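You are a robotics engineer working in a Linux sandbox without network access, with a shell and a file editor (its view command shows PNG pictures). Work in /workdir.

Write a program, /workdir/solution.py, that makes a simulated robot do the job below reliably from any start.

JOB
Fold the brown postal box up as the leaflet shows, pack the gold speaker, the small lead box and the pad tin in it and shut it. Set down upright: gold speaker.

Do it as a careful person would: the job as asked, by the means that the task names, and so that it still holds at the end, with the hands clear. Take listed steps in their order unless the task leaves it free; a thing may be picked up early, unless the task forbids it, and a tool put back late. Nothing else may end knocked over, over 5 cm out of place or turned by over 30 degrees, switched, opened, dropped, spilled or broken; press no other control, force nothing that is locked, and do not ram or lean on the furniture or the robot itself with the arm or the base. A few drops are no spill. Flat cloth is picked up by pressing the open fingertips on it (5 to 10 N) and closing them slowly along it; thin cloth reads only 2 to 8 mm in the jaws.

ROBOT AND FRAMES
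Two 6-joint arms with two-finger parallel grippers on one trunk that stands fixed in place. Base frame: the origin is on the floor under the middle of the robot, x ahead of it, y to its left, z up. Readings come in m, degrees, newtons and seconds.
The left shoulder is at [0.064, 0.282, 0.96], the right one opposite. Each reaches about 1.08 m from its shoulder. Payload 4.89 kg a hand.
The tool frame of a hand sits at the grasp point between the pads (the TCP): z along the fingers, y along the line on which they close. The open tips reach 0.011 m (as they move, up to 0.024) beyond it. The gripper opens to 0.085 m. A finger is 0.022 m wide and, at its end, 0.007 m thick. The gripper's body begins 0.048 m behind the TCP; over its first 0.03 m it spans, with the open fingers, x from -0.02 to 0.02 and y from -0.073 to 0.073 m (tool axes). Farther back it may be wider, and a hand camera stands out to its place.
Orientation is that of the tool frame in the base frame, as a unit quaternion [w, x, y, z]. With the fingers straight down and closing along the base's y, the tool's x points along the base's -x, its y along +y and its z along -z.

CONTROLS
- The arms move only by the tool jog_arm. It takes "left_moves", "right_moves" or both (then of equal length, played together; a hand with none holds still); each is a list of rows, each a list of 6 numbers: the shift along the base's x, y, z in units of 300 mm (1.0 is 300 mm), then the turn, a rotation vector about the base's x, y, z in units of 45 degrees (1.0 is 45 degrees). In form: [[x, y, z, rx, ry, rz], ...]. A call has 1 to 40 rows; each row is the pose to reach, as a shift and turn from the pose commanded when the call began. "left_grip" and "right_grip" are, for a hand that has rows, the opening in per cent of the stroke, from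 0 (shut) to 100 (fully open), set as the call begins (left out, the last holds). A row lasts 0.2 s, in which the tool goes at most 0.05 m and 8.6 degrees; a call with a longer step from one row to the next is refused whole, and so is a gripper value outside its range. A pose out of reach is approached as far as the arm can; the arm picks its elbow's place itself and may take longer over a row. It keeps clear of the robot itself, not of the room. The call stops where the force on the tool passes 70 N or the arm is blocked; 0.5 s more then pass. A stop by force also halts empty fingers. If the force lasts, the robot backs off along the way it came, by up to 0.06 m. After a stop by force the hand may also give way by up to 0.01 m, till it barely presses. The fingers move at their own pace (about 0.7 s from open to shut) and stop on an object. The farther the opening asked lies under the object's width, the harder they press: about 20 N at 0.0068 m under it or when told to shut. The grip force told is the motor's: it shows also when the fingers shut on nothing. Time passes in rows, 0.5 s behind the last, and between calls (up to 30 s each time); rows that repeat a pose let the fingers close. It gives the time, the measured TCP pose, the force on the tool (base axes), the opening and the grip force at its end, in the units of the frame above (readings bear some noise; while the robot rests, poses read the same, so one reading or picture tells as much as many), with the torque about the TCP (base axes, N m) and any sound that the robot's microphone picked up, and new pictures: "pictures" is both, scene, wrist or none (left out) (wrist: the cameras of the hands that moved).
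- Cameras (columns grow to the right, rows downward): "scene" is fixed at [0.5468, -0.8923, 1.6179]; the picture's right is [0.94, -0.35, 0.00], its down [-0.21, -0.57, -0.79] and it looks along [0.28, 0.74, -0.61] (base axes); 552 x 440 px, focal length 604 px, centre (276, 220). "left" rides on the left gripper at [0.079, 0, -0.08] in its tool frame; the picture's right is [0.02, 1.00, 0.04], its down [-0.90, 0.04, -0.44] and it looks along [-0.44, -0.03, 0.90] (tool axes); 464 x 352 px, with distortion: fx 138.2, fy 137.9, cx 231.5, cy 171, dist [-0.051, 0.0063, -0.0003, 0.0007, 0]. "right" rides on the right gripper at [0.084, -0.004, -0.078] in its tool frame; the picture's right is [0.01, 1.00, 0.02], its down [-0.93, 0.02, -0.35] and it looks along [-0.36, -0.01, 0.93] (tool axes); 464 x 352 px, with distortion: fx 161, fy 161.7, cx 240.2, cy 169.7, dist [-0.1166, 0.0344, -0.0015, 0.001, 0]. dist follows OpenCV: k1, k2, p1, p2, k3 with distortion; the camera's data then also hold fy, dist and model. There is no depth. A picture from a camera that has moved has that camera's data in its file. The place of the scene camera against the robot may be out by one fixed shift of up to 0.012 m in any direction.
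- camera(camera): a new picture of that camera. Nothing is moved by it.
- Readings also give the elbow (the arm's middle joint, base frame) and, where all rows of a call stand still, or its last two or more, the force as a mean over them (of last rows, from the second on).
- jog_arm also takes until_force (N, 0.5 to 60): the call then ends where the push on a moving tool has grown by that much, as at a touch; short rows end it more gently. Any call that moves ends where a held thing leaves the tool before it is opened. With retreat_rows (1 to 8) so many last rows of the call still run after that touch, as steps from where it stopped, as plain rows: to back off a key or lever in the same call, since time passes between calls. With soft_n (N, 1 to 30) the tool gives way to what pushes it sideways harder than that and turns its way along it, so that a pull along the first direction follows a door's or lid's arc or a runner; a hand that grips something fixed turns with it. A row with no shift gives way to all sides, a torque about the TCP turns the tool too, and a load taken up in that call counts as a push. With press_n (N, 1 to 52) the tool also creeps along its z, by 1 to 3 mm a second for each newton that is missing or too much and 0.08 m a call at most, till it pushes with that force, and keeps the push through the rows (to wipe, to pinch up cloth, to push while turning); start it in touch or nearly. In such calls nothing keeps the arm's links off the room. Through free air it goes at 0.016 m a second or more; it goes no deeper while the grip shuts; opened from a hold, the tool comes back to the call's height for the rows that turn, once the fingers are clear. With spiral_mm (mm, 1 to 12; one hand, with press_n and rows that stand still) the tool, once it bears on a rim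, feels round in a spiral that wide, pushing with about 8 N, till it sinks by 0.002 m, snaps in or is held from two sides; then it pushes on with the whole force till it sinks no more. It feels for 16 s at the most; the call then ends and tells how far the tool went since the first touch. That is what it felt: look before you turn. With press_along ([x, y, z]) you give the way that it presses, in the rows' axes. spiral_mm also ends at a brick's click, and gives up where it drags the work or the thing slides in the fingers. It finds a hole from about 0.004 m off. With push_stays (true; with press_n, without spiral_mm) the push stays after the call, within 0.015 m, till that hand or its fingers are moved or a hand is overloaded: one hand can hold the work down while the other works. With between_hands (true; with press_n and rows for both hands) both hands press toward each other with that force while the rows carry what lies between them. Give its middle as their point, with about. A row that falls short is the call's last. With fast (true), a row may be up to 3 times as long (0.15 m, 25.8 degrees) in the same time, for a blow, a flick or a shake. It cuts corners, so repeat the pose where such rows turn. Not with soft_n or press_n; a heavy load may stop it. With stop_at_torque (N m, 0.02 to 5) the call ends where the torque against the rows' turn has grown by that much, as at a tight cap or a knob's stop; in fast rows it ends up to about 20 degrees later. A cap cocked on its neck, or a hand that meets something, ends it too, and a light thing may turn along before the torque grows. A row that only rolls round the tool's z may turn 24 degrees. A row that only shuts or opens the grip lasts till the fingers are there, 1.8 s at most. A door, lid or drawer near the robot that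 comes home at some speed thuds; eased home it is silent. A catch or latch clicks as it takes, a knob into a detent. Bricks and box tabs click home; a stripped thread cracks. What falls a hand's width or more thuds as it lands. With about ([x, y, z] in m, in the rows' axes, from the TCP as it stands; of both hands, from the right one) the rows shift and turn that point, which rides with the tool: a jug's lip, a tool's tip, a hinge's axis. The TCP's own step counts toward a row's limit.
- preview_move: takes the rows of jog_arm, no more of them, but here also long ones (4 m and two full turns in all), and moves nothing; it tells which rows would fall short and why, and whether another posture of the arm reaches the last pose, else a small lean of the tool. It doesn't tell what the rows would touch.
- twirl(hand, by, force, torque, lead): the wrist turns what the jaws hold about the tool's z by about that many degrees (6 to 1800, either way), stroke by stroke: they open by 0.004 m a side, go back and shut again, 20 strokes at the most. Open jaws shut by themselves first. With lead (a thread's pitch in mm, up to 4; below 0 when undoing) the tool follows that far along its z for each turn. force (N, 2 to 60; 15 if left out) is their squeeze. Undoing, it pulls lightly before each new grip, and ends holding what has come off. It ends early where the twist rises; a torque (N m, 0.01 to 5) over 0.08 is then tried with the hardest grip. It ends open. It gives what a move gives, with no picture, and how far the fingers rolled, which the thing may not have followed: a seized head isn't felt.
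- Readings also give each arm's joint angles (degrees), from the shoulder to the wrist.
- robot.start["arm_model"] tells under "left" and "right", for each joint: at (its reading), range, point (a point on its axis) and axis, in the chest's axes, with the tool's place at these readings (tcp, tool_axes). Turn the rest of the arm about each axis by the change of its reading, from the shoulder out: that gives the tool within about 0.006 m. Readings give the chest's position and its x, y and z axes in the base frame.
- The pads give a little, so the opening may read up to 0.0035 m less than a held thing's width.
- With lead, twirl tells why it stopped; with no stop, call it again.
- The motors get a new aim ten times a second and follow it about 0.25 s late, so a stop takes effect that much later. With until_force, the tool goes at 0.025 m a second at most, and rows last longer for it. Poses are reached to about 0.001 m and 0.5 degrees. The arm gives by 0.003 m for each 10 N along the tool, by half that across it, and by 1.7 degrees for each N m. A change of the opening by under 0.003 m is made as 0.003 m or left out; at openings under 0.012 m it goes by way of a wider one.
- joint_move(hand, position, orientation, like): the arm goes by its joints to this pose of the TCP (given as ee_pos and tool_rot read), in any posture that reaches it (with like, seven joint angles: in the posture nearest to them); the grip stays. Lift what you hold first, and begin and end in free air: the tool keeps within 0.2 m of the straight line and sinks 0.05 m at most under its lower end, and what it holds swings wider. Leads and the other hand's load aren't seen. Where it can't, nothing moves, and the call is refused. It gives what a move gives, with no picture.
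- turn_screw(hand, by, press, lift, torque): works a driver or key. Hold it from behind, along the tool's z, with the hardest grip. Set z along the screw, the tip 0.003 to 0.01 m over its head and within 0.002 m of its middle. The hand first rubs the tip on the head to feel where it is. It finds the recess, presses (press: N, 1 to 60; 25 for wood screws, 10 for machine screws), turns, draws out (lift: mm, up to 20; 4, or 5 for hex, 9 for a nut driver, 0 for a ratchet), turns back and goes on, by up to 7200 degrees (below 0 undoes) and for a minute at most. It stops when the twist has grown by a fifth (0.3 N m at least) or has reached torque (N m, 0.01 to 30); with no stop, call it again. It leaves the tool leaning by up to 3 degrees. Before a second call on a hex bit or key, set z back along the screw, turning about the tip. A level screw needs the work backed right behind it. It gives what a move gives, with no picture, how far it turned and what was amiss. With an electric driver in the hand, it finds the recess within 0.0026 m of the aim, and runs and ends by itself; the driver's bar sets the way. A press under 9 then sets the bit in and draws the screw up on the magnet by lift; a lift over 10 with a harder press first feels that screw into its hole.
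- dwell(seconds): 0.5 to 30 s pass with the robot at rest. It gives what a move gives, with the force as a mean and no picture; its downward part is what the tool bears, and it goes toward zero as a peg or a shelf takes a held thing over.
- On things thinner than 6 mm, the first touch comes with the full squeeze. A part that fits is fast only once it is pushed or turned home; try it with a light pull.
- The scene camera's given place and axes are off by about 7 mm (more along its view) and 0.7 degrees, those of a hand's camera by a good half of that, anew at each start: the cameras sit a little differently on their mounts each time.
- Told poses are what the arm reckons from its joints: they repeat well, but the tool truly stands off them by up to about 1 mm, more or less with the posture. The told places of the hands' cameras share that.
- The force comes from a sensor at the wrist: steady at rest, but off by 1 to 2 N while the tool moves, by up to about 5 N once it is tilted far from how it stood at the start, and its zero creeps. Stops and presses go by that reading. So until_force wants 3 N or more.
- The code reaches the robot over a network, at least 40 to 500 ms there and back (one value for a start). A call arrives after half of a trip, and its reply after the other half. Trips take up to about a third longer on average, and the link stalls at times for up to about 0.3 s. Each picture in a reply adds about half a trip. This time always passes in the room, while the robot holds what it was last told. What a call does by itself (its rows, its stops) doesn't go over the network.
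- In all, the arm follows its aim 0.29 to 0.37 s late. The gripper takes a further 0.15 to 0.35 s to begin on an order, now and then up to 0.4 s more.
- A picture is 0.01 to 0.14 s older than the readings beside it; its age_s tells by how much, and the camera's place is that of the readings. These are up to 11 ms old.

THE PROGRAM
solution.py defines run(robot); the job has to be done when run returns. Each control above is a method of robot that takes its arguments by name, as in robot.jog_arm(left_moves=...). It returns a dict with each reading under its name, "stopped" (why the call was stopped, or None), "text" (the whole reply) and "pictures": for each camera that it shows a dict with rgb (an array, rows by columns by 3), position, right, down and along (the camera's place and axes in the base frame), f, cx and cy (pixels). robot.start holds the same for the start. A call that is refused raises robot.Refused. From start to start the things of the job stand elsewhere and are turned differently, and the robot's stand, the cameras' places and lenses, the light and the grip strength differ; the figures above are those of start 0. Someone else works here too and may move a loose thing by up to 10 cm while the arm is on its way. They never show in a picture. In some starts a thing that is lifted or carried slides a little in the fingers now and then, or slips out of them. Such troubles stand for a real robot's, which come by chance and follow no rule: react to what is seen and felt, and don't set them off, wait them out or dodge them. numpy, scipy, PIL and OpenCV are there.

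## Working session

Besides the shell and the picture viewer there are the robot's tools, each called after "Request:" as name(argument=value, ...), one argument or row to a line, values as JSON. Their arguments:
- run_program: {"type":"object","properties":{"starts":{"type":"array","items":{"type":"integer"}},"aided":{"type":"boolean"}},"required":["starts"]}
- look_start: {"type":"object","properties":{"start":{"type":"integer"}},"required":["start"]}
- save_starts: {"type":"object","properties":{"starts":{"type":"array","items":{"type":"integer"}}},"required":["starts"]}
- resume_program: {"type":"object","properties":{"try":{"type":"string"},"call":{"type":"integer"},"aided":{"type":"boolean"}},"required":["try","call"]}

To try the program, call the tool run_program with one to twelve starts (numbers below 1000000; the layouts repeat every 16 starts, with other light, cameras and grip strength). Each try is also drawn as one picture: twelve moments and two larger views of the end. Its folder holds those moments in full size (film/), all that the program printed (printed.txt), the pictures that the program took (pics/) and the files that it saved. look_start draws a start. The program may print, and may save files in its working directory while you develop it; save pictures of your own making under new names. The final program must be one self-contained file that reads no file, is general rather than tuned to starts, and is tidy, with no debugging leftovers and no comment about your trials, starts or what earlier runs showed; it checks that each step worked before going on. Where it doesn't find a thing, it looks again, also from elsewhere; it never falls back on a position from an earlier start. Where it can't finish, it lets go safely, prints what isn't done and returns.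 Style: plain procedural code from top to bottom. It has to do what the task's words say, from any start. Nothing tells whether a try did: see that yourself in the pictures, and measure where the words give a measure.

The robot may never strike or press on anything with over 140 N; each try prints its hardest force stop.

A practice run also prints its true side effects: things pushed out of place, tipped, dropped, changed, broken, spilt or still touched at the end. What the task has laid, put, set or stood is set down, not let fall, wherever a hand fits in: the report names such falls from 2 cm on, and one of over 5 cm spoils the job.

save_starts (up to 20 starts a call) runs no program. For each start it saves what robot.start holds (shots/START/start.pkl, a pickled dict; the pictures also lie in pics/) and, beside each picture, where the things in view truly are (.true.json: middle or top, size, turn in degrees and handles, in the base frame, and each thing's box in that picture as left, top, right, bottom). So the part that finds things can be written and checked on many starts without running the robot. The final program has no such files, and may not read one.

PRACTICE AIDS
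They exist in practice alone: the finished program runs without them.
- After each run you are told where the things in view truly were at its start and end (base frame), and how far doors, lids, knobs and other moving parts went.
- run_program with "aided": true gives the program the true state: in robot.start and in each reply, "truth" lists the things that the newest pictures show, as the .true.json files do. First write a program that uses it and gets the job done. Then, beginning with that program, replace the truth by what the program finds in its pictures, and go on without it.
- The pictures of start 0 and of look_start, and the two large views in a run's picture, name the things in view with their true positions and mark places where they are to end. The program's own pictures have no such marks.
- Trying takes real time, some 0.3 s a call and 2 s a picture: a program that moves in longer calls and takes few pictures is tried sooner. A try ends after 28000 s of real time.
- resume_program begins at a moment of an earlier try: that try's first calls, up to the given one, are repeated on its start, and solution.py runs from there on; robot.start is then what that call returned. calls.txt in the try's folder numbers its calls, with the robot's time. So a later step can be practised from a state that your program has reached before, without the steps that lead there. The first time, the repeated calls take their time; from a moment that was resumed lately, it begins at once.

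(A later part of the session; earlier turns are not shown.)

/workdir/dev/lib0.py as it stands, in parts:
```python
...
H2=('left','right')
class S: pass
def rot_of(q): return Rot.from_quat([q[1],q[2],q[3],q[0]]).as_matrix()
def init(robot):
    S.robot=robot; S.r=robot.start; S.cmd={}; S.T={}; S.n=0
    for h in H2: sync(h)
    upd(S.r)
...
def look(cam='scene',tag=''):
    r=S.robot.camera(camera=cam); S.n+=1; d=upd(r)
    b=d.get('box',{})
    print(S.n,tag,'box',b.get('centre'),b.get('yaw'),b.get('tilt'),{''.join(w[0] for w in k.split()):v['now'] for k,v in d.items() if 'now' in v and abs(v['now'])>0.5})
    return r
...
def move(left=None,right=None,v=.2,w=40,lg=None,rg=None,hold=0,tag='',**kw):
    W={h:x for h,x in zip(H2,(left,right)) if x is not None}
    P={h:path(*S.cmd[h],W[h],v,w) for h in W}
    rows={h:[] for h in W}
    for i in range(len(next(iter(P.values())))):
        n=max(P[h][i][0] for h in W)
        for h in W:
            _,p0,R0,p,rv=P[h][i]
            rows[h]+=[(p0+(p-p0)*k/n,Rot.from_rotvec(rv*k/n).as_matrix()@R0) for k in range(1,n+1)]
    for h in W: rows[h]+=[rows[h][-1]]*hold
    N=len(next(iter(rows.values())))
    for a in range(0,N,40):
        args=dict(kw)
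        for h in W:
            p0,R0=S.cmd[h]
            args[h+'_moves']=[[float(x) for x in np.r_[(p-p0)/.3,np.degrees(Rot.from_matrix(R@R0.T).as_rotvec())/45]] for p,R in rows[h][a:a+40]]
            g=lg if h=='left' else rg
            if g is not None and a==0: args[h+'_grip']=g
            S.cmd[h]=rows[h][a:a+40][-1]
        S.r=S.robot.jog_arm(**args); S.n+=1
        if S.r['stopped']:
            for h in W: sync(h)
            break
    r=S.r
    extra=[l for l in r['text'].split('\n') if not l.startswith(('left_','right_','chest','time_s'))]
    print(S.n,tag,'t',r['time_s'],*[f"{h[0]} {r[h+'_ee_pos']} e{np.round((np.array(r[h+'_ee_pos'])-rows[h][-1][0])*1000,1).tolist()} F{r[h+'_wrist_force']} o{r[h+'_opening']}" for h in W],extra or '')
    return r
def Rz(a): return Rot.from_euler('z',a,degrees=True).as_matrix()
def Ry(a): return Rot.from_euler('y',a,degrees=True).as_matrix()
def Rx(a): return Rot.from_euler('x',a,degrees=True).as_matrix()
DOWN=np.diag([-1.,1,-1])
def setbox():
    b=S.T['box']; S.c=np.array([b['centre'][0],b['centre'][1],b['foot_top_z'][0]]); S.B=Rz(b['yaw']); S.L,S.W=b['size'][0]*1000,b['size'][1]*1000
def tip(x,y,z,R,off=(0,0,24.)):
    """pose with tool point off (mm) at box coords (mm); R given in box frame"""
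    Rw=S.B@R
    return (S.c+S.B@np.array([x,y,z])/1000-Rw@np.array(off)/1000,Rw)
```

View /workdir/runs/002_start6/film.png

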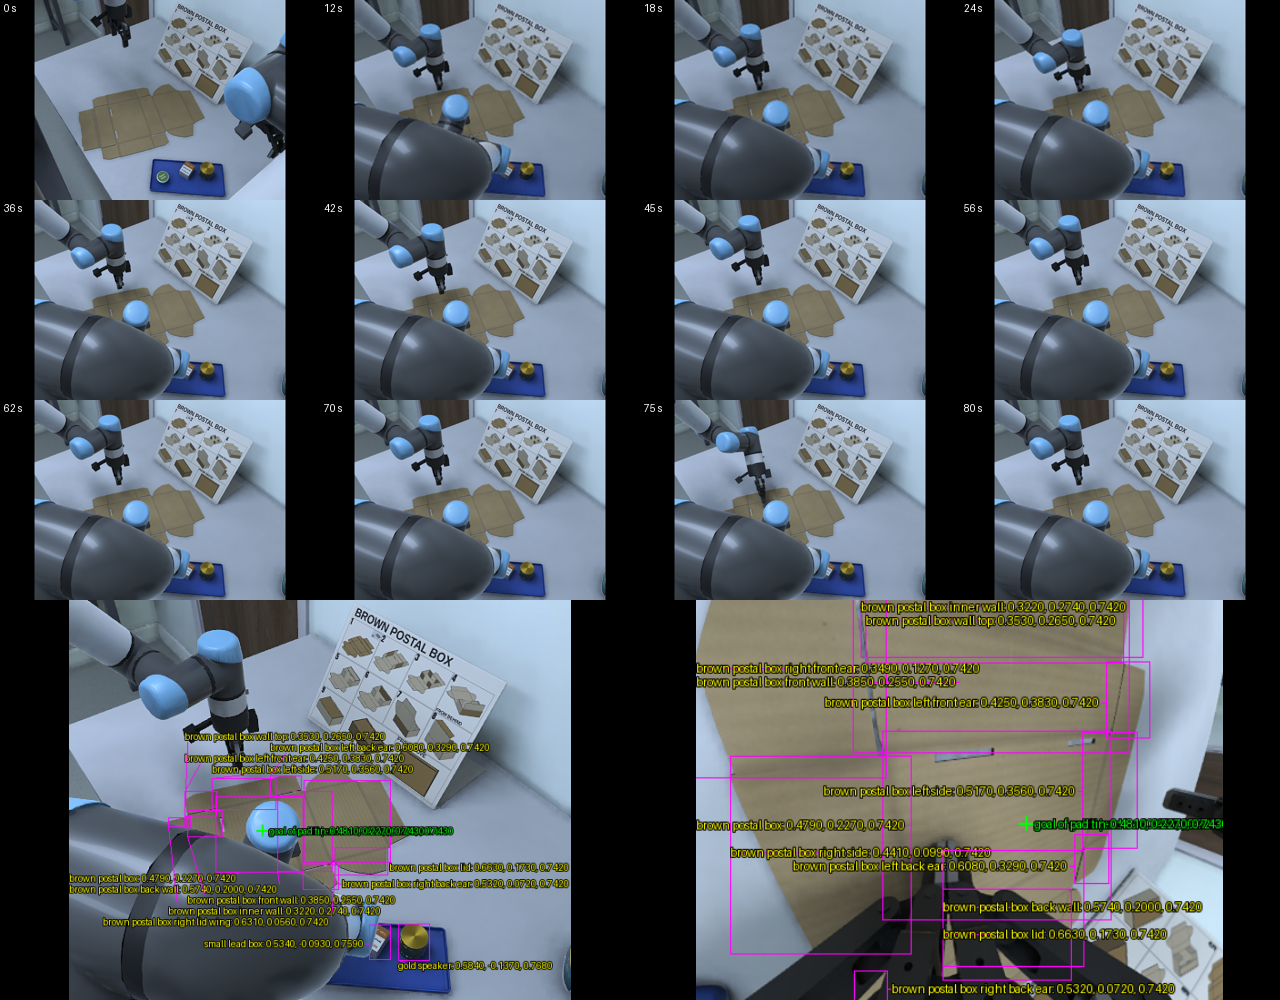

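```bash
cd /workdir; python3 - <<'EOF'
s=open('dev/lib0.py').read()
s=s.replace("('left_','right_','chest','time_s')","('left_','right_','chest','time_s','left joints','right joints')")
s=s.replace("class S: pass","class S: pass\ndef print(*a):\n    with open('log.txt','a') as f: f.write(' '.join(str(x) for x in a)+'\\n')")
s=s.replace("{h[0]} {r[h+'_ee_pos']} e","{h[0]} e")
open('dev/lib0.py','w').write(s)
EOF
cat > dev/e1.py <<'EOF'
def run(robot):
    init(robot); setbox(); L,W=S.L,S.W
    s=S.T['left side']; H=2000*np.linalg.norm(np.array(s['centre'])-s['pivot']); print(L,W,H)
    R=Rz(90)@DOWN
    Rl=Ry(-4)@R; Rr=Ry(25)@R
    move([tip(-L/2-H-20,0,30,R)],[tip(L/2-30,0,30,Rr)],lg=0,rg=0)
    e=(0,-7,24)
    move([tip(-L/2-H-5,0,1.5,Rl,e)],[tip(L/2-30,0,0,Rr)],v=.05,hold=2)
    for d in (0,-2,-3,-4):
        move([tip(-L/2-H-d,0,1.5,Rl,e)],v=.05,hold=2,tag=f'd{d}')
    r=H-4
    for a in (5,10,20,30):
        move([tip(-L/2-r*np.cos(np.radians(a)),0,1.5+r*np.sin(np.radians(a)),Rl,e)],v=.03,hold=2,tag=f'a{a}')
    look('right'); look('left')
    r=H-15
    for a in (35,60,90):
        move([tip(-L/2-r*np.cos(np.radians(a))-1.5,0,1+r*np.sin(np.radians(a)),R,e)],v=.05,hold=2,tag=f'a{a}')
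    look('right')
    move([tip(-L/2-60,0,r,R,e)],v=.05)
    look('right')
    robot.dwell(seconds=10); S.n+=1
    look('right')
    for a in (110,130,150):
        Rl=Ry(-(a-90)*.7)@R
        move([tip(-L/2-r*np.cos(np.radians(b)),0,2+r*np.sin(np.radians(b)),Rl,e) for b in range(60,a+1,10)],v=.1,hold=2,tag=f'a{a}')
        look('right')
        move([tip(-L/2-r*np.cos(np.radians(b)),0,2+r*np.sin(np.radians(b)),Rl,e) for b in range(a,40,-10)]+[tip(-L/2-60,0,r,R,e)],v=.1)
        look('right')
EOF
cat dev/lib0.py dev/e1.py > solution.py
```

```text
(no output)
```

Request:
run_program(
  starts=[6],
  aided=true,
)

```text
start 6: the program ran to its end; ended at 62 s after 32 calls; force stops 0; side effects: post box is still touched; picture: runs/003_start6/film.png
truly, at the start (base frame, m): brown postal box middle [0.479, 0.227, 0.742], turned -106.0 degrees; gold speaker middle [0.584, -0.137, 0.768], turned 31.0 degrees; brown postal box inside top [0.481, 0.227, 0.743], turned -106.0 degrees; small lead box middle [0.534, -0.093, 0.759], turned 112.0 degrees; pad tin middle [0.448, -0.07, 0.756], turned -2.0 degrees; brown postal box left side middle [0.517, 0.356, 0.742], turned to 0.0 degrees (shut 90.0, open 0.0); brown postal box left back ear middle [0.608, 0.329, 0.742], turned to 0.0 degrees (shut 90.0, open 0.0); brown postal box left front ear middle [0.425, 0.383, 0.742], turned to -0.0 degrees (shut 90.0, open 0.0); spray bottle middle [0.801, -0.327, 0.875], turned -148.0 degrees; brown postal box left lid wing middle [0.7, 0.288, 0.742], turned to 0.0 degrees (shut 90.0, open 0.0); brown postal box back wall middle [0.573, 0.2, 0.742], turned to -0.0 degrees (shut 90.0, open 0.0); brown postal box front wall middle [0.385, 0.255,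 0.742], turned to -0.0 degrees (shut 90.0, open 0.0); order tray middle [0.524, -0.11, 0.746], turned -128.0 degrees; brown postal box wall top middle [0.353, 0.265, 0.742], turned to -0.0 degrees (shut 90.0, open 0.0); brown postal box lid middle [0.663, 0.173, 0.742], turned to -0.0 degrees (shut 90.0, open 0.0); brown postal box inner wall middle [0.321, 0.274, 0.742], turned to -0.0 degrees (shut 90.0, open 0.0)
truly, at the end (base frame, m): brown postal box middle [0.479, 0.228, 0.742], turned -106.0 degrees; gold speaker middle [0.584, -0.137, 0.768], turned 31.0 degrees; brown postal box inside top [0.481, 0.227, 0.743], turned -106.0 degrees; small lead box middle [0.534, -0.093, 0.759], turned 112.0 degrees; brown postal box right side middle [0.441, 0.099, 0.742], turned to 0.0 degrees (shut 90.0, open 0.0); brown postal box left side middle [0.517, 0.356, 0.742], turned to -0.0 degrees (shut 90.0, open 0.0); brown postal box right back ear middle [0.532, 0.073, 0.742], turned to 0.0 degrees (shut 90.0, open 0.0); brown postal box right front ear middle [0.349, 0.127, 0.742], turned to -0.0 degrees (shut 90.0, open 0.0); brown postal box left front ear middle [0.425, 0.383, 0.742], turned to 0.0 degrees (shut 90.0, open 0.0); brown postal box left back ear middle [0.608, 0.329, 0.742], turned to 0.0 degrees (shut 90.0, open 0.0); brown postal box back wall middle [0.574, 0.2, 0.742], turned to 0.0 degrees (shut 90.0, open 0.0); brown postal box front wall middle [0.385, 0.256, 0.742], turned to -0.0 degrees (shut 90.0, open 0.0); brown postal box wall top middle [0.353, 0.265, 0.742], turned to -0.0 degrees (shut 90.0, open 0.0); brown postal box inner wall middle [0.322, 0.274, 0.742], turned to -0.0 degrees (shut 90.0, open 0.0); brown postal box right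 lid wing middle [0.632, 0.056, 0.742], turned to 0.0 degrees (shut 90.0, open 0.0); brown postal box lid middle [0.663, 0.173, 0.742], turned to -0.0 degrees (shut 90.0, open 0.0)
truly, parts that move: brown postal box left side turns from 90 (shut) to 0 (open) degrees: 0 at the start, 0 to 0 on the way, -0 at the end; brown postal box left back ear turns from 90 (shut) to 0 (open) degrees: 0 at the start, 0 to 0 on the way, 0 at the end; brown postal box left front ear turns from 90 (shut) to 0 (open) degrees: -0 at the start, -0 to -0 on the way, 0 at the end; brown postal box left lid wing turns from 90 (shut) to 0 (open) degrees: 0 at the start, 0 to 0 on the way, 0 at the end; brown postal box back wall turns from 90 (shut) to 0 (open) degrees: -0 at the start, -0 to -0 on the way, 0 at the end; brown postal box front wall turns from 90 (shut) to 0 (open) degrees: -0 at the start, -0 to -0 on the way, -0 at the end; brown postal box wall top turns from 90 (shut) to 0 (open) degrees: -0 at the start, -0 to -0 on the way, -0 at the end; brown postal box lid turns from 90 (shut) to 0 (open) degrees: -0 at the start, -0 to -0 on the way, -0 at the end
```

```bash
cd /workdir; cat $(ls -d runs/* | tail -1)/log.txt
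```

```text
208.0 137.0 60.16643582596524
1  t 3.4 l e[0.0, 0.2, 0.1] F[-0.3, -0.7, -0.2] o0.0 r e[-0.1, -0.0, -0.6] F[-0.3, -0.8, 0.9] o0.0 
2  t 5.4 l e[0.2, -0.5, 0.3] F[-0.4, -0.1, -0.6] o0.0 r e[-0.1, 0.1, 4.0] F[-1.6, -1.0, 10.6] o0.0 
3 d0 t 6.9 l e[0.1, 0.5, 0.3] F[0.2, 0.0, 0.0] o0.0 
4 d-2 t 8.4 l e[0.2, -0.0, 0.8] F[-0.3, 0.0, 0.1] o0.0 
5 d-3 t 10.0 l e[0.2, 0.6, 0.9] F[0.7, 1.1, 2.2] o0.0 
6 d-4 t 11.5 l e[0.3, 0.6, 1.6] F[1.1, 0.8, 2.8] o0.0 
7 a5 t 13.1 l e[-0.3, 0.1, 0.3] F[0.5, 0.2, -0.1] o0.0 
8 a10 t 14.6 l e[0.1, -0.4, 0.6] F[-0.3, -0.3, -0.6] o0.0 
9 a20 t 16.3 l e[-0.0, -0.1, 0.5] F[-0.1, 0.3, -0.6] o0.0 
10 a30 t 18.0 l e[-0.3, 0.0, 0.6] F[-0.2, -0.3, 0.1] o0.0 
11  box [0.479, 0.228, 0.742] -106.0 0 {}
12  box [0.479, 0.228, 0.742] -106.0 0 {}
13 a35 t 20.6 l e[-0.3, -0.2, 0.9] F[-0.6, 0.4, -0.3] o0.0 
14 a60 t 22.3 l e[0.1, -0.4, 0.7] F[0.1, 0.4, -0.4] o0.0 
15 a90 t 24.2 l e[-0.4, -0.1, 0.4] F[0.1, 0.0, 0.6] o0.0 
16  box [0.479, 0.228, 0.742] -106.0 0 {}
17  t 26.6 l e[0.5, 0.0, 0.5] F[0.1, 0.3, -0.5] o0.0 
18  box [0.479, 0.228, 0.742] -106.0 0 {}
20  box [0.479, 0.228, 0.742] -106.0 0 {}
21 a110 t 40.8 l e[-0.2, -0.1, 0.5] F[0.3, 0.5, 0.3] o0.0 
22  box [0.479, 0.228, 0.742] -106.0 0 {}
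23  t 43.9 l e[-0.0, -0.1, 0.5] F[0.2, -0.2, 0.8] o0.0 
24  box [0.479, 0.228, 0.742] -106.0 0 {}
25 a130 t 47.9 l e[-0.4, -0.0, 0.5] F[0.3, 0.9, 1.6] o0.0 
26  box [0.479, 0.228, 0.742] -106.0 0 {}
27  t 51.8 l e[-0.1, 0.2, 0.6] F[0.4, -0.6, -0.5] o0.0 
28  box [0.479, 0.228, 0.742] -106.0 0 {}
29 a150 t 56.5 l e[0.1, -0.3, 0.8] F[0.7, 0.7, 1.1] o0.0 
30  box [0.479, 0.228, 0.742] -106.0 0 {}
31  t 61.2 l e[0.2, -0.4, 0.6] F[0.3, 0.1, 0.2] o0.0 
32  box [0.479, 0.228, 0.742] -106.0 0 {}
```

```bash
cd /workdir; ls runs/003_start6/pics | grep png | tr '\n' ' '; python3 -c "
from PIL import Image
import glob
a=Image.open(sorted(glob.glob('runs/003_start6/pics/*left.png'))[1]).resize((928,704),Image.LANCZOS)
b=Image.open(sorted(glob.glob('runs/003_start6/pics/*right.png'))[-2]).resize((928,704),Image.LANCZOS)
M=Image.new('RGB',(1856,704));M.paste(a,(0,0));M.paste(b,(928,0));M.save('tmp/a.png')"
```

```text
000_left.png 000_right.png 000_scene.png 014_right.png 015_left.png 020_right.png 022_right.png 025_right.png 027_right.png 030_right.png 032_right.png 035_right.png 037_right.png 040_right.png 
```

View /workdir/tmp/a.png

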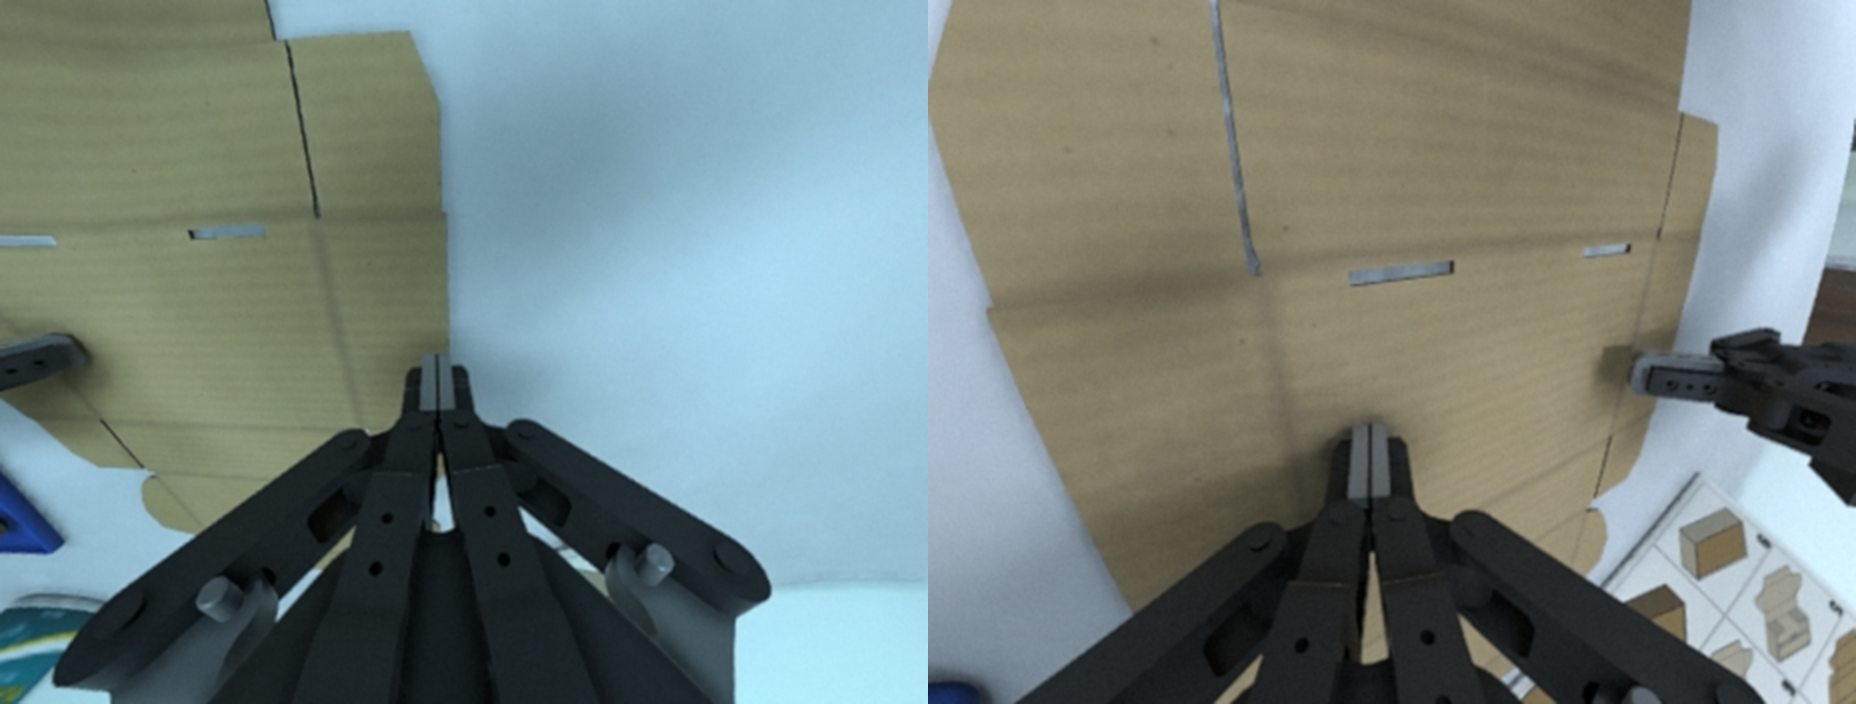

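```bash
cd /workdir; cat > dev/e1.py <<'EOF'
def run(robot):
    init(robot); setbox(); L,W=S.L,S.W
    s=S.T['left side']; H=2000*np.linalg.norm(np.array(s['centre'])-s['pivot']); print(L,W,H)
    R=Rz(90)@DOWN
    Rr=Ry(25)@R
    move([tip(-L/2-H-60,0,30,R)],[tip(L/2-30,0,30,Rr)],lg=0,rg=0)
    def prof(Rl,e,tag):
        r=move([tip(-L/2-H-60,0,10,Rl,e),tip(-L/2-H-60,0,0,Rl,e),tip(-L/2-H-60,0,-1.5,Rl,e)],v=.05,hold=2,tag=tag)
        print('   h',round((r['left_ee_pos'][2]-.7401)*1000,2),np.round(rot_of(r['left_tool_rot'])[2],4))
    for a in (0,10,20,30,45,55): prof(Ry(-a)@R,(0,4,24),f'closed y{a}')
    for a in (10,20,30,45): prof(Rx(-a)@R,(-9,0,24),f'closed x{a}')
    move([tip(-L/2-H-60,0,30,R)],lg=100,hold=3)
    for a in (3,15,30,45): prof(Ry(-a)@R,(0,46.5,11),f'open y{a}')
    e=(0,42.5,11)
    Rl=Ry(-25)@R
    move([tip(-L/2-H-8,0,10,Rl,e),tip(-L/2-H-5,0,1.,Rl,e)],[tip(L/2-30,0,10,Rr),tip(L/2-30,0,-1,Rr)],v=.05,hold=2)
    for d in (1,0,-1,-2,-3):
        move([tip(-L/2-H-d,0,1.,Rl,e)],v=.05,hold=2,tag=f'd{d}')
    r=H-3
    for a in (3,6,10,20):
        move([tip(-L/2-r*np.cos(np.radians(a)),0,1.+r*np.sin(np.radians(a)),Rl,e)],v=.03,hold=2,tag=f'a{a}')
    look('left')
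EOF
cat dev/lib0.py dev/e1.py > solution.py
```

```text
(no output)
```

Request:
run_program(
  starts=[6],
  aided=true,
)

```text
start 6: the program ran to its end; ended at 56 s after 27 calls; force stops 0; side effects: post box is still touched; picture: runs/004_start6/film.png
truly, at the start (base frame, m): brown postal box middle [0.479, 0.227, 0.742], turned -106.0 degrees; gold speaker middle [0.584, -0.137, 0.768], turned 31.0 degrees; brown postal box inside top [0.481, 0.227, 0.743], turned -106.0 degrees; small lead box middle [0.534, -0.093, 0.759], turned 112.0 degrees; pad tin middle [0.448, -0.07, 0.756], turned -2.0 degrees; brown postal box left side middle [0.517, 0.356, 0.742], turned to 0.0 degrees (shut 90.0, open 0.0); brown postal box left back ear middle [0.608, 0.329, 0.742], turned to 0.0 degrees (shut 90.0, open 0.0); brown postal box left front ear middle [0.425, 0.383, 0.742], turned to -0.0 degrees (shut 90.0, open 0.0); spray bottle middle [0.801, -0.327, 0.875], turned -148.0 degrees; brown postal box left lid wing middle [0.7, 0.288, 0.742], turned to 0.0 degrees (shut 90.0, open 0.0); brown postal box back wall middle [0.573, 0.2, 0.742], turned to -0.0 degrees (shut 90.0, open 0.0); brown postal box front wall middle [0.385, 0.255, 0.742], turned to -0.0 degrees (shut 90.0, open 0.0); order tray middle [0.524, -0.11, 0.746], turned -128.0 degrees; brown postal box wall top middle [0.353, 0.265, 0.742], turned to -0.0 degrees (shut 90.0, open 0.0); brown postal box lid middle [0.663, 0.173, 0.742], turned to -0.0 degrees (shut 90.0, open 0.0); brown postal box inner wall middle [0.321, 0.274, 0.742], turned to -0.0 degrees (shut 90.0, open 0.0)
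truly, at the end (base frame, m): brown postal box middle [0.479, 0.228, 0.742], turned -106.0 degrees; gold speaker middle [0.584, -0.137, 0.768], turned 31.0 degrees; brown postal box inside top [0.481, 0.227, 0.743], turned -106.0 degrees; small lead box middle [0.534, -0.093, 0.759], turned 112.0 degrees; brown postal box left side middle [0.517, 0.356, 0.742], turned to -0.0 degrees (shut 90.0, open 0.0); brown postal box right side middle [0.441, 0.099, 0.742], turned to 0.0 degrees (shut 90.0, open 0.0); brown postal box left front ear middle [0.425, 0.383, 0.742], turned to 0.0 degrees (shut 90.0, open 0.0); brown postal box left back ear middle [0.608, 0.329, 0.742], turned to 0.0 degrees (shut 90.0, open 0.0); brown postal box right back ear middle [0.532, 0.073, 0.742], turned to 0.0 degrees (shut 90.0, open 0.0); brown postal box right front ear middle [0.349, 0.127, 0.742], turned to -0.0 degrees (shut 90.0, open 0.0); brown postal box back wall middle [0.574, 0.2, 0.742], turned to 0.0 degrees (shut 90.0, open 0.0); brown postal box front wall middle [0.385, 0.256, 0.742], turned to -0.0 degrees (shut 90.0, open 0.0); brown postal box wall top middle [0.353, 0.265, 0.742], turned to -0.0 degrees (shut 90.0, open 0.0); brown postal box inner wall middle [0.322, 0.274, 0.742], turned to -0.0 degrees (shut 90.0, open 0.0); brown postal box right lid wing middle [0.632, 0.056, 0.742], turned to 0.0 degrees (shut 90.0, open 0.0); brown postal box left lid wing middle [0.7, 0.289, 0.742], turned to 0.0 degrees (shut 90.0, open 0.0)
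truly, parts that move: brown postal box left side turns from 90 (shut) to 0 (open) degrees: 0 at the start, 0 to 0 on the way, -0 at the end; brown postal box left back ear turns from 90 (shut) to 0 (open) degrees: 0 at the start, 0 to 0 on the way, 0 at the end; brown postal box left front ear turns from 90 (shut) to 0 (open) degrees: -0 at the start, -0 to -0 on the way, 0 at the end; brown postal box left lid wing turns from 90 (shut) to 0 (open) degrees: 0 at the start, 0 to 0 on the way, 0 at the end; brown postal box back wall turns from 90 (shut) to 0 (open) degrees: -0 at the start, -0 to -0 on the way, 0 at the end; brown postal box front wall turns from 90 (shut) to 0 (open) degrees: -0 at the start, -0 to -0 on the way, -0 at the end; brown postal box wall top turns from 90 (shut) to 0 (open) degrees: -0 at the start, -0 to -0 on the way, -0 at the end; brown postal box lid turns from 90 (shut) to 0 (open) degrees: -0 at the start, -0 to -0 on the way, -0 at the end
```

```bash
cd /workdir; cat $(ls -d runs/* | tail -1)/log.txt
```

```text
208.0 137.0 60.16643582596524
1  t 3.4 l e[0.3, 0.2, 0.5] F[-0.1, -0.8, 0.0] o0.0 r e[-0.3, -0.2, -0.3] F[-0.5, -0.8, 1.1] o0.0 
2 closed y0 t 5.8 l e[-0.1, -0.0, 1.6] F[-0.8, -0.9, 3.0] o0.0 
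   h 24.0 [ 0.0037 -0.0025 -1.    ]
3 closed y10 t 7.9 l e[0.3, -0.1, 1.3] F[-1.1, 0.2, 4.5] o0.0 
   h 24.0 [ 0.0023 -0.1693 -0.9856]
4 closed y20 t 10.0 l e[0.2, 0.3, 1.7] F[-1.9, -0.3, 5.2] o0.0 
   h 24.0 [-9.000e-04 -3.458e-01 -9.383e-01]
5 closed y30 t 12.1 l e[-0.1, 0.3, 1.8] F[-1.3, -0.7, 7.7] o0.0 
   h 23.0 [ 8.000e-04 -5.049e-01 -8.632e-01]
6 closed y45 t 14.2 l e[-0.3, 0.1, 2.2] F[-0.7, -0.3, 7.3] o0.0 
   h 20.4 [ 0.0012 -0.7078 -0.7064]
7 closed y55 t 16.4 l e[-0.2, 0.3, 3.8] F[-0.7, -0.3, 15.6] o0.0 
   h 19.2 [ 8.000e-04 -8.228e-01 -5.684e-01]
8 closed x10 t 19.5 l e[0.5, -0.3, 1.9] F[-1.3, -1.4, 4.7] o0.0 
   h 25.5 [ 0.1732  0.0018 -0.9849]
9 closed x20 t 21.7 l e[0.2, 0.2, 2.2] F[-1.1, 0.2, 4.5] o0.0 
   h 26.2 [ 0.3445  0.0033 -0.9388]
10 closed x30 t 23.8 l e[0.3, 0.4, 2.4] F[-0.9, 0.0, 4.6] o0.0 
   h 26.1 [ 0.5016  0.0014 -0.8651]
11 closed x45 t 25.9 l e[-0.1, 0.2, 2.9] F[-3.2, 2.5, 7.7] o0.0 
   h 24.6 [ 0.7165 -0.0008 -0.6976]
12  t 28.6 l e[0.3, 0.5, -0.4] F[0.2, -0.6, -0.6] o0.0852 
13 open y3 t 31.6 l e[0.3, -0.1, 1.1] F[-1.6, 0.3, 2.8] o0.0857 
   h 12.9 [ 0.0018 -0.0447 -0.999 ]
14 open y15 t 33.9 l e[0.2, 0.6, 1.1] F[0.3, 1.2, 4.7] o0.0857 
   h 22.2 [ 0.0028 -0.2528 -0.9675]
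15 open y30 t 36.3 l e[0.6, 0.6, 1.2] F[-0.8, 1.5, 3.5] o0.0857 
   h 32.4 [-0.0011 -0.4991 -0.8665]
16 open y45 t 38.6 l e[0.3, 1.0, 0.6] F[1.0, 2.5, 4.4] o0.086 
   h 39.7 [ 0.0055 -0.7058 -0.7084]
17  t 41.8 l e[-0.2, 0.5, 0.9] F[0.4, 0.7, 3.0] o0.0852 r e[-0.0, 0.2, 4.9] F[-2.2, -2.3, 12.0] o0.0 
18 d1 t 43.3 l e[0.7, 0.1, 1.3] F[-0.1, 2.5, 2.5] o0.0852 
19 d0 t 44.9 l e[0.4, 0.7, 1.1] F[1.0, 2.2, 2.3] o0.0852 
20 d-1 t 46.4 l e[0.3, 1.1, 1.2] F[1.0, 1.5, 3.0] o0.0852 
21 d-2 t 48.0 l e[0.3, 0.4, 1.1] F[0.1, 2.5, 3.6] o0.0852 
22 d-3 t 49.5 l e[0.5, 1.2, 1.2] F[1.5, 3.6, 2.8] o0.0852 
23 a3 t 51.0 l e[-0.3, 0.4, 0.4] F[1.3, 0.2, 0.5] o0.0852 
24 a6 t 52.5 l e[-0.0, 0.1, 0.2] F[0.8, 0.4, 0.5] o0.0852 
25 a10 t 54.1 l e[-0.5, -0.1, 0.6] F[-0.1, 0.7, 1.2] o0.0852 
26 a20 t 55.8 l e[-0.1, -0.1, -0.2] F[0.0, 1.0, 0.9] o0.0852 
27  box [0.479, 0.228, 0.742] -106.0 0 {}
```

```bash
cd /workdir; cat > dev/e1.py <<'EOF'
def run(robot):
    init(robot); setbox(); L,W=S.L,S.W
    s=S.T['left side']; H=2000*np.linalg.norm(np.array(s['centre'])-s['pivot']); print(L,W,H)
    R=Rz(90)@DOWN
    Rr=Ry(25)@R
    e=(0,42.5,11)
    Rl=Ry(-5)@R
    move([tip(-L/2-H-8,0,30,Rl,e)],[tip(L/2-30,0,30,Rr)],rg=0)
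    move([tip(-L/2-H-8,0,10,Rl,e),tip(-L/2-H-5,0,0.3,Rl,e)],[tip(L/2-30,0,10,Rr),tip(L/2-30,0,-5,Rr)],v=.05,hold=2)
    for d in (1,-1,-2,-3,-4,-5,-6):
        move([tip(-L/2-H-d,0,.3,Rl,e)],v=.05,hold=2,tag=f'd{d}')
    look('left')
    r=H-6
    for a in (2,4,7,10,20):
        move([tip(-L/2-r*np.cos(np.radians(a)),0,.3+r*np.sin(np.radians(a)),Rl,e)],v=.03,hold=2,tag=f'a{a}')
    look('left')
EOF
cat dev/lib0.py dev/e1.py > solution.py
```

```text
(no output)
```

Request:
run_program(
  starts=[6],
  aided=true,
)

```text
start 6: the program ran to its end; ended at 25 s after 16 calls; force stops 0; side effects: post box is still touched; post box left side is still touched; picture: runs/005_start6/film.png
truly, at the start (base frame, m): brown postal box middle [0.479, 0.227, 0.742], turned -106.0 degrees; gold speaker middle [0.584, -0.137, 0.768], turned 31.0 degrees; brown postal box inside top [0.481, 0.227, 0.743], turned -106.0 degrees; small lead box middle [0.534, -0.093, 0.759], turned 112.0 degrees; pad tin middle [0.448, -0.07, 0.756], turned -2.0 degrees; brown postal box left side middle [0.517, 0.356, 0.742], turned to 0.0 degrees (shut 90.0, open 0.0); brown postal box left back ear middle [0.608, 0.329, 0.742], turned to 0.0 degrees (shut 90.0, open 0.0); brown postal box left front ear middle [0.425, 0.383, 0.742], turned to -0.0 degrees (shut 90.0, open 0.0); spray bottle middle [0.801, -0.327, 0.875], turned -148.0 degrees; brown postal box left lid wing middle [0.7, 0.288, 0.742], turned to 0.0 degrees (shut 90.0, open 0.0); brown postal box back wall middle [0.573, 0.2, 0.742], turned to -0.0 degrees (shut 90.0, open 0.0); brown postal box front wall middle [0.385, 0.255, 0.742], turned to -0.0 degrees (shut 90.0, open 0.0); order tray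 middle [0.524, -0.11, 0.746], turned -128.0 degrees; brown postal box wall top middle [0.353, 0.265, 0.742], turned to -0.0 degrees (shut 90.0, open 0.0); brown postal box lid middle [0.663, 0.173, 0.742], turned to -0.0 degrees (shut 90.0, open 0.0); brown postal box inner wall middle [0.321, 0.274, 0.742], turned to -0.0 degrees (shut 90.0, open 0.0)
truly, at the end (base frame, m): brown postal box middle [0.479, 0.227, 0.742], turned -106.0 degrees; gold speaker middle [0.584, -0.137, 0.768], turned 31.0 degrees; brown postal box inside top [0.481, 0.226, 0.743], turned -106.0 degrees; small lead box middle [0.534, -0.093, 0.759], turned 112.0 degrees; brown postal box left side middle [0.517, 0.353, 0.752], turned to 20.1 degrees (shut 90.0, open 0.0); brown postal box right side middle [0.441, 0.098, 0.742], turned to 0.0 degrees (shut 90.0, open 0.0); brown postal box left back ear middle [0.607, 0.326, 0.752], turned to 0.0 degrees (shut 90.0, open 0.0); brown postal box left front ear middle [0.424, 0.38, 0.752], turned to -0.0 degrees (shut 90.0, open 0.0); brown postal box right back ear middle [0.532, 0.072, 0.742], turned to 0.0 degrees (shut 90.0, open 0.0); brown postal box right front ear middle [0.349, 0.126, 0.742], turned to -0.0 degrees (shut 90.0, open 0.0); brown postal box back wall middle [0.574, 0.199, 0.742], turned to 0.0 degrees (shut 90.0, open 0.0); brown postal box front wall middle [0.385, 0.255, 0.742], turned to -0.0 degrees (shut 90.0, open 0.0); brown postal box wall top middle [0.353, 0.264, 0.742], turned to -0.0 degrees (shut 90.0, open 0.0); brown postal box inner wall middle [0.322, 0.273, 0.742], turned to -0.0 degrees (shut 90.0, open 0.0); brown postal box left lid wing middle [0.7, 0.288, 0.742], turned to 0.0 degrees (shut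 90.0, open 0.0); brown postal box right lid wing middle [0.632, 0.055, 0.742], turned to 0.0 degrees (shut 90.0, open 0.0)
truly, parts that move: brown postal box left side turns from 90 (shut) to 0 (open) degrees: 0 at the start, 0 to 20.1 on the way, 20.1 at the end; brown postal box left back ear turns from 90 (shut) to 0 (open) degrees: 0 at the start, 0 to 0 on the way, 0 at the end; brown postal box left front ear turns from 90 (shut) to 0 (open) degrees: -0 at the start, -0 to -0 on the way, -0 at the end; brown postal box left lid wing turns from 90 (shut) to 0 (open) degrees: 0 at the start, 0 to 0 on the way, 0 at the end; brown postal box back wall turns from 90 (shut) to 0 (open) degrees: -0 at the start, -0 to -0 on the way, 0 at the end; brown postal box front wall turns from 90 (shut) to 0 (open) degrees: -0 at the start, -0 to -0 on the way, -0 at the end; brown postal box wall top turns from 90 (shut) to 0 (open) degrees: -0 at the start, -0 to -0 on the way, -0 at the end; brown postal box lid turns from 90 (shut) to 0 (open) degrees: -0 at the start, -0 to -0 on the way, -0 at the end
```

```bash
cd /workdir; cat $(ls -d runs/* | tail -1)/log.txt
```

```text
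208.0 137.0 60.16643582596524
1  t 3.4 l e[-0.1, 0.1, 0.3] F[-0.1, -0.7, 0.1] o0.0852 r e[-0.8, -0.2, -0.5] F[-0.5, -0.8, 1.0] o0.0 
2  t 5.6 l e[-0.0, -0.3, 0.4] F[-0.6, -0.2, 0.0] o0.0852 r e[-0.5, -0.1, 8.6] F[-4.0, -3.9, 20.1] o0.0 
3 d1 t 7.1 l e[0.1, 0.6, 0.9] F[0.2, 0.7, 0.4] o0.0852 
4 d-1 t 8.6 l e[0.1, 0.4, 0.3] F[0.6, 1.4, 0.4] o0.0852 
5 d-2 t 10.2 l e[0.3, 1.3, 0.6] F[2.8, 3.5, -0.1] o0.0852 
6 d-3 t 11.7 l e[0.6, 2.0, 0.8] F[2.1, 7.3, -0.1] o0.0852 
7 d-4 t 13.2 l e[1.0, 2.8, 0.6] F[3.3, 9.9, 0.8] o0.0857 
8 d-5 t 14.7 l e[1.1, 3.4, 1.1] F[3.3, 12.2, 0.6] o0.0857 
9 d-6 t 16.3 l e[1.3, 4.2, 1.0] F[3.6, 12.1, 0.5] o0.0857 
10  box [0.479, 0.227, 0.742] -106.0 0 {'ls': 1.3}
11 a2 t 18.2 l e[1.2, 4.2, 0.9] F[3.5, 12.0, 0.5] o0.0857 
12 a4 t 19.7 l e[1.3, 3.9, 1.2] F[3.3, 12.5, -0.1] o0.0857 
13 a7 t 21.2 l e[1.4, 3.7, 0.9] F[3.3, 13.5, 0.4] o0.0857 
14 a10 t 22.8 l e[1.1, 3.7, 0.9] F[3.6, 11.9, -0.4] o0.0857 
15 a20 t 24.5 l e[1.1, 3.1, 1.7] F[3.9, 11.9, 0.7] o0.0857 
16  box [0.479, 0.227, 0.742] -106.0 0 {'ls': 20.1}
```

```bash
cd /workdir; cat > dev/e1.py <<'EOF'
def run(robot):
    init(robot); S.c=np.array([.479,.2265,.7403]); S.B=Rz(-106); L,W,H=208,137,60
    R=Rz(90)@DOWN
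    e=(0,42.5,11)
    Rl=Ry(-5)@R
    r=H-12
    def P(a): return tip(-L/2-r*np.cos(np.radians(a))-2*np.sin(np.radians(a)),0,1.5+r*np.sin(np.radians(a))-2*np.cos(np.radians(a)),Ry(-5-max(0,a-90)*.3)@R,e)
    for a in (45,90,120,150,170):
        move([P(b) for b in np.linspace(25,a,8)],v=.1,hold=2,tag=f'a{a}')
        look('left')
        move([P(b) for b in np.linspace(a,10 if a<60 else 25,8)],v=.1,hold=2)
        look('left')
        if a in (90,170):
            robot.dwell(seconds=15); S.n+=1
            look('left','dwell')
EOF
cat dev/lib0.py dev/e1.py > solution.py
```

```text
(no output)
```

Request:
resume_program(
  try="005_start6",
  call=15,
  aided=true,
)

```text
start 6: the program ran to its end; ended at 90 s after 24 calls; force stops 0; side effects: post box is still touched; picture: runs/006_start6/film.png
truly, at the start (base frame, m): brown postal box middle [0.479, 0.227, 0.742], turned -106.0 degrees; gold speaker middle [0.584, -0.137, 0.768], turned 31.0 degrees; brown postal box inside top [0.481, 0.227, 0.743], turned -106.0 degrees; small lead box middle [0.534, -0.093, 0.759], turned 112.0 degrees; pad tin middle [0.448, -0.07, 0.756], turned -2.0 degrees; brown postal box left side middle [0.517, 0.356, 0.742], turned to 0.0 degrees (shut 90.0, open 0.0); brown postal box left back ear middle [0.608, 0.329, 0.742], turned to 0.0 degrees (shut 90.0, open 0.0); brown postal box left front ear middle [0.425, 0.383, 0.742], turned to -0.0 degrees (shut 90.0, open 0.0); spray bottle middle [0.801, -0.327, 0.875], turned -148.0 degrees; brown postal box left lid wing middle [0.7, 0.288, 0.742], turned to 0.0 degrees (shut 90.0, open 0.0); brown postal box back wall middle [0.573, 0.2, 0.742], turned to -0.0 degrees (shut 90.0, open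 0.0); brown postal box front wall middle [0.385, 0.255, 0.742], turned to -0.0 degrees (shut 90.0, open 0.0); order tray middle [0.524, -0.11, 0.746], turned -128.0 degrees; brown postal box wall top middle [0.353, 0.265, 0.742], turned to -0.0 degrees (shut 90.0, open 0.0); brown postal box lid middle [0.663, 0.173, 0.742], turned to -0.0 degrees (shut 90.0, open 0.0); brown postal box inner wall middle [0.321, 0.274, 0.742], turned to -0.0 degrees (shut 90.0, open 0.0)
truly, at the end (base frame, m): brown postal box middle [0.478, 0.222, 0.742], turned -106.0 degrees; gold speaker middle [0.584, -0.137, 0.768], turned 31.0 degrees; brown postal box inside top [0.48, 0.221, 0.743], turned -106.0 degrees; small lead box middle [0.534, -0.093, 0.759], turned 112.0 degrees; brown postal box left side middle [0.515, 0.35, 0.748], turned to 11.3 degrees (shut 90.0, open 0.0); brown postal box right side middle [0.441, 0.093, 0.742], turned to 0.0 degrees (shut 90.0, open 0.0); brown postal box left front ear middle [0.423, 0.376, 0.748], turned to -0.0 degrees (shut 90.0, open 0.0); brown postal box left back ear middle [0.606, 0.323, 0.748], turned to 0.0 degrees (shut 90.0, open 0.0); brown postal box right back ear middle [0.532, 0.067, 0.742], turned to 0.0 degrees (shut 90.0, open 0.0); brown postal box right front ear middle [0.348, 0.12, 0.742], turned to 0.0 degrees (shut 90.0, open 0.0); brown postal box back wall middle [0.573, 0.194, 0.742], turned to 0.0 degrees (shut 90.0, open 0.0); brown postal box front wall middle [0.384, 0.249, 0.742], turned to 0.0 degrees (shut 90.0, open 0.0); brown postal box wall top middle [0.352, 0.258, 0.742], turned to -0.0 degrees (shut 90.0, open 0.0); brown postal box inner wall middle [0.32, 0.267, 0.742], turned to -0.0 degrees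 (shut 90.0, open 0.0); brown postal box left lid wing middle [0.699, 0.284, 0.742], turned to 0.0 degrees (shut 90.0, open 0.0); brown postal box right lid wing middle [0.631, 0.051, 0.742], turned to 0.0 degrees (shut 90.0, open 0.0)
truly, parts that move: brown postal box left side turns from 90 (shut) to 0 (open) degrees: 0 at the start, 0 to 38 on the way, 11.3 at the end; brown postal box left back ear turns from 90 (shut) to 0 (open) degrees: 0 at the start, 0 to 0 on the way, 0 at the end; brown postal box left front ear turns from 90 (shut) to 0 (open) degrees: -0 at the start, -0 to -0 on the way, -0 at the end; brown postal box left lid wing turns from 90 (shut) to 0 (open) degrees: 0 at the start, 0 to 0 on the way, 0 at the end; brown postal box back wall turns from 90 (shut) to 0 (open) degrees: -0 at the start, -0 to -0 on the way, 0 at the end; brown postal box front wall turns from 90 (shut) to 0 (open) degrees: -0 at the start, -0 to -0 on the way, 0 at the end; brown postal box wall top turns from 90 (shut) to 0 (open) degrees: -0 at the start, -0 to -0 on the way, -0 at the end; brown postal box lid turns from 90 (shut) to 0 (open) degrees: -0 at the start, -0 to -0 on the way, -0 at the end
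```

```bash
cd /workdir; cat $(ls -d runs/* | tail -1)/log.txt
```

```text
1 a45 t 27.4 l e[0.6, 1.5, 2.7] F[2.4, 15.2, 8.3] o0.0857 
2  box [0.477, 0.219, 0.742] -106.0 0 {'ls': 38.0}
3  t 30.8 l e[-1.5, -3.7, -1.2] F[0.6, -0.3, 1.6] o0.0852 
4  box [0.478, 0.22, 0.742] -106.0 0 {'ls': 3.4}
5 a90 t 34.0 l e[-1.3, -3.6, -1.6] F[0.5, 0.3, -0.1] o0.0852 
6  box [0.478, 0.22, 0.742] -106.0 0 {'ls': 11.3}
7  t 37.4 l e[-1.9, -3.4, -1.4] F[0.1, 0.6, 0.2] o0.0852 
8  box [0.478, 0.22, 0.742] -106.0 0 {'ls': 11.3}
10 dwell box [0.478, 0.221, 0.742] -106.0 0 {'ls': 11.3}
11 a120 t 56.8 l e[-1.8, -3.3, -1.1] F[0.2, 0.0, 0.5] o0.0852 
12  box [0.478, 0.221, 0.742] -106.0 0 {'ls': 11.3}
13  t 60.1 l e[-1.4, -3.2, -1.4] F[0.1, 0.3, 0.4] o0.0852 
14  box [0.478, 0.221, 0.742] -106.0 0 {'ls': 11.3}
15 a150 t 63.3 l e[-1.3, -3.1, -0.9] F[-0.2, 0.0, 1.0] o0.0852 
16  box [0.478, 0.221, 0.742] -106.0 0 {'ls': 11.3}
17  t 66.7 l e[-1.6, -3.6, -1.5] F[0.3, 0.0, 0.7] o0.0852 
18  box [0.478, 0.221, 0.742] -106.0 0 {'ls': 11.3}
19 a170 t 70.0 l e[-1.2, -3.1, -0.7] F[0.8, 0.2, 1.8] o0.0852 
20  box [0.478, 0.221, 0.742] -106.0 0 {'ls': 11.3}
21  t 73.3 l e[-2.1, -3.2, -1.5] F[0.0, 0.1, 0.8] o0.0852 
22  box [0.478, 0.221, 0.742] -106.0 0 {'ls': 11.3}
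24 dwell box [0.478, 0.222, 0.742] -106.0 0 {'ls': 11.3}
```

```bash
cd /workdir; cat > dev/e1.py <<'EOF'
def run(robot):
    init(robot); setbox(); L,W,H=208,137,60
    R=Rz(90)@DOWN
    Rr=Ry(25)@R
    e=(0,42.5,11)
    Rl=Ry(-5)@R
    move([tip(-L/2-H-8,0,30,Rl,e)],[tip(L/2-30,0,30,Rr)],rg=0)
    move([tip(-L/2-H-8,0,10,Rl,e),tip(-L/2-H-5,0,0.3,Rl,e)],[tip(L/2-30,0,10,Rr),tip(L/2-30,0,-5,Rr)],v=.05,hold=2)
    r=H-3
    move([tip(-L/2-r*np.cos(np.radians(a)),0,.3+r*np.sin(np.radians(a)),Rl,e) for a in (0,0,3,6,10,15,20,25,30,35,40,45,50,55,60)],v=.04,hold=2)
    look('left')
    move([tip(-L/2-H+10,0,65,Rl,e),tip(-L/2-H-8,0,30,Rl,e),tip(-L/2-H-5,0,8,Rl,e)],v=.1)
    look('left')
    r=H-12
    def P(a): return tip(-L/2-r*np.cos(np.radians(a))-2*np.sin(np.radians(a)),0,1.5+r*np.sin(np.radians(a))-2*np.cos(np.radians(a)),Ry(-35 if a<50 else -20)@R,e)
    move([tip(-L/2-H-5,0,10,Ry(-35)@R,e)])
    for a,dw in ((90,0),(90,0),(90,20),(120,0),(150,0),(170,0)):
        move([P(b) for b in np.linspace(15,a,10)],v=.1,hold=4,tag=f'a{a}')
        if dw: robot.dwell(seconds=dw); S.n+=1
        look('left')
        move([P(b) for b in np.linspace(a,15,10)],v=.1,hold=4)
        look('left')
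    robot.dwell(seconds=30); S.n+=1
    look('left','dwell')
EOF
cat dev/lib0.py dev/e1.py > solution.py
```

```text
(no output)
```

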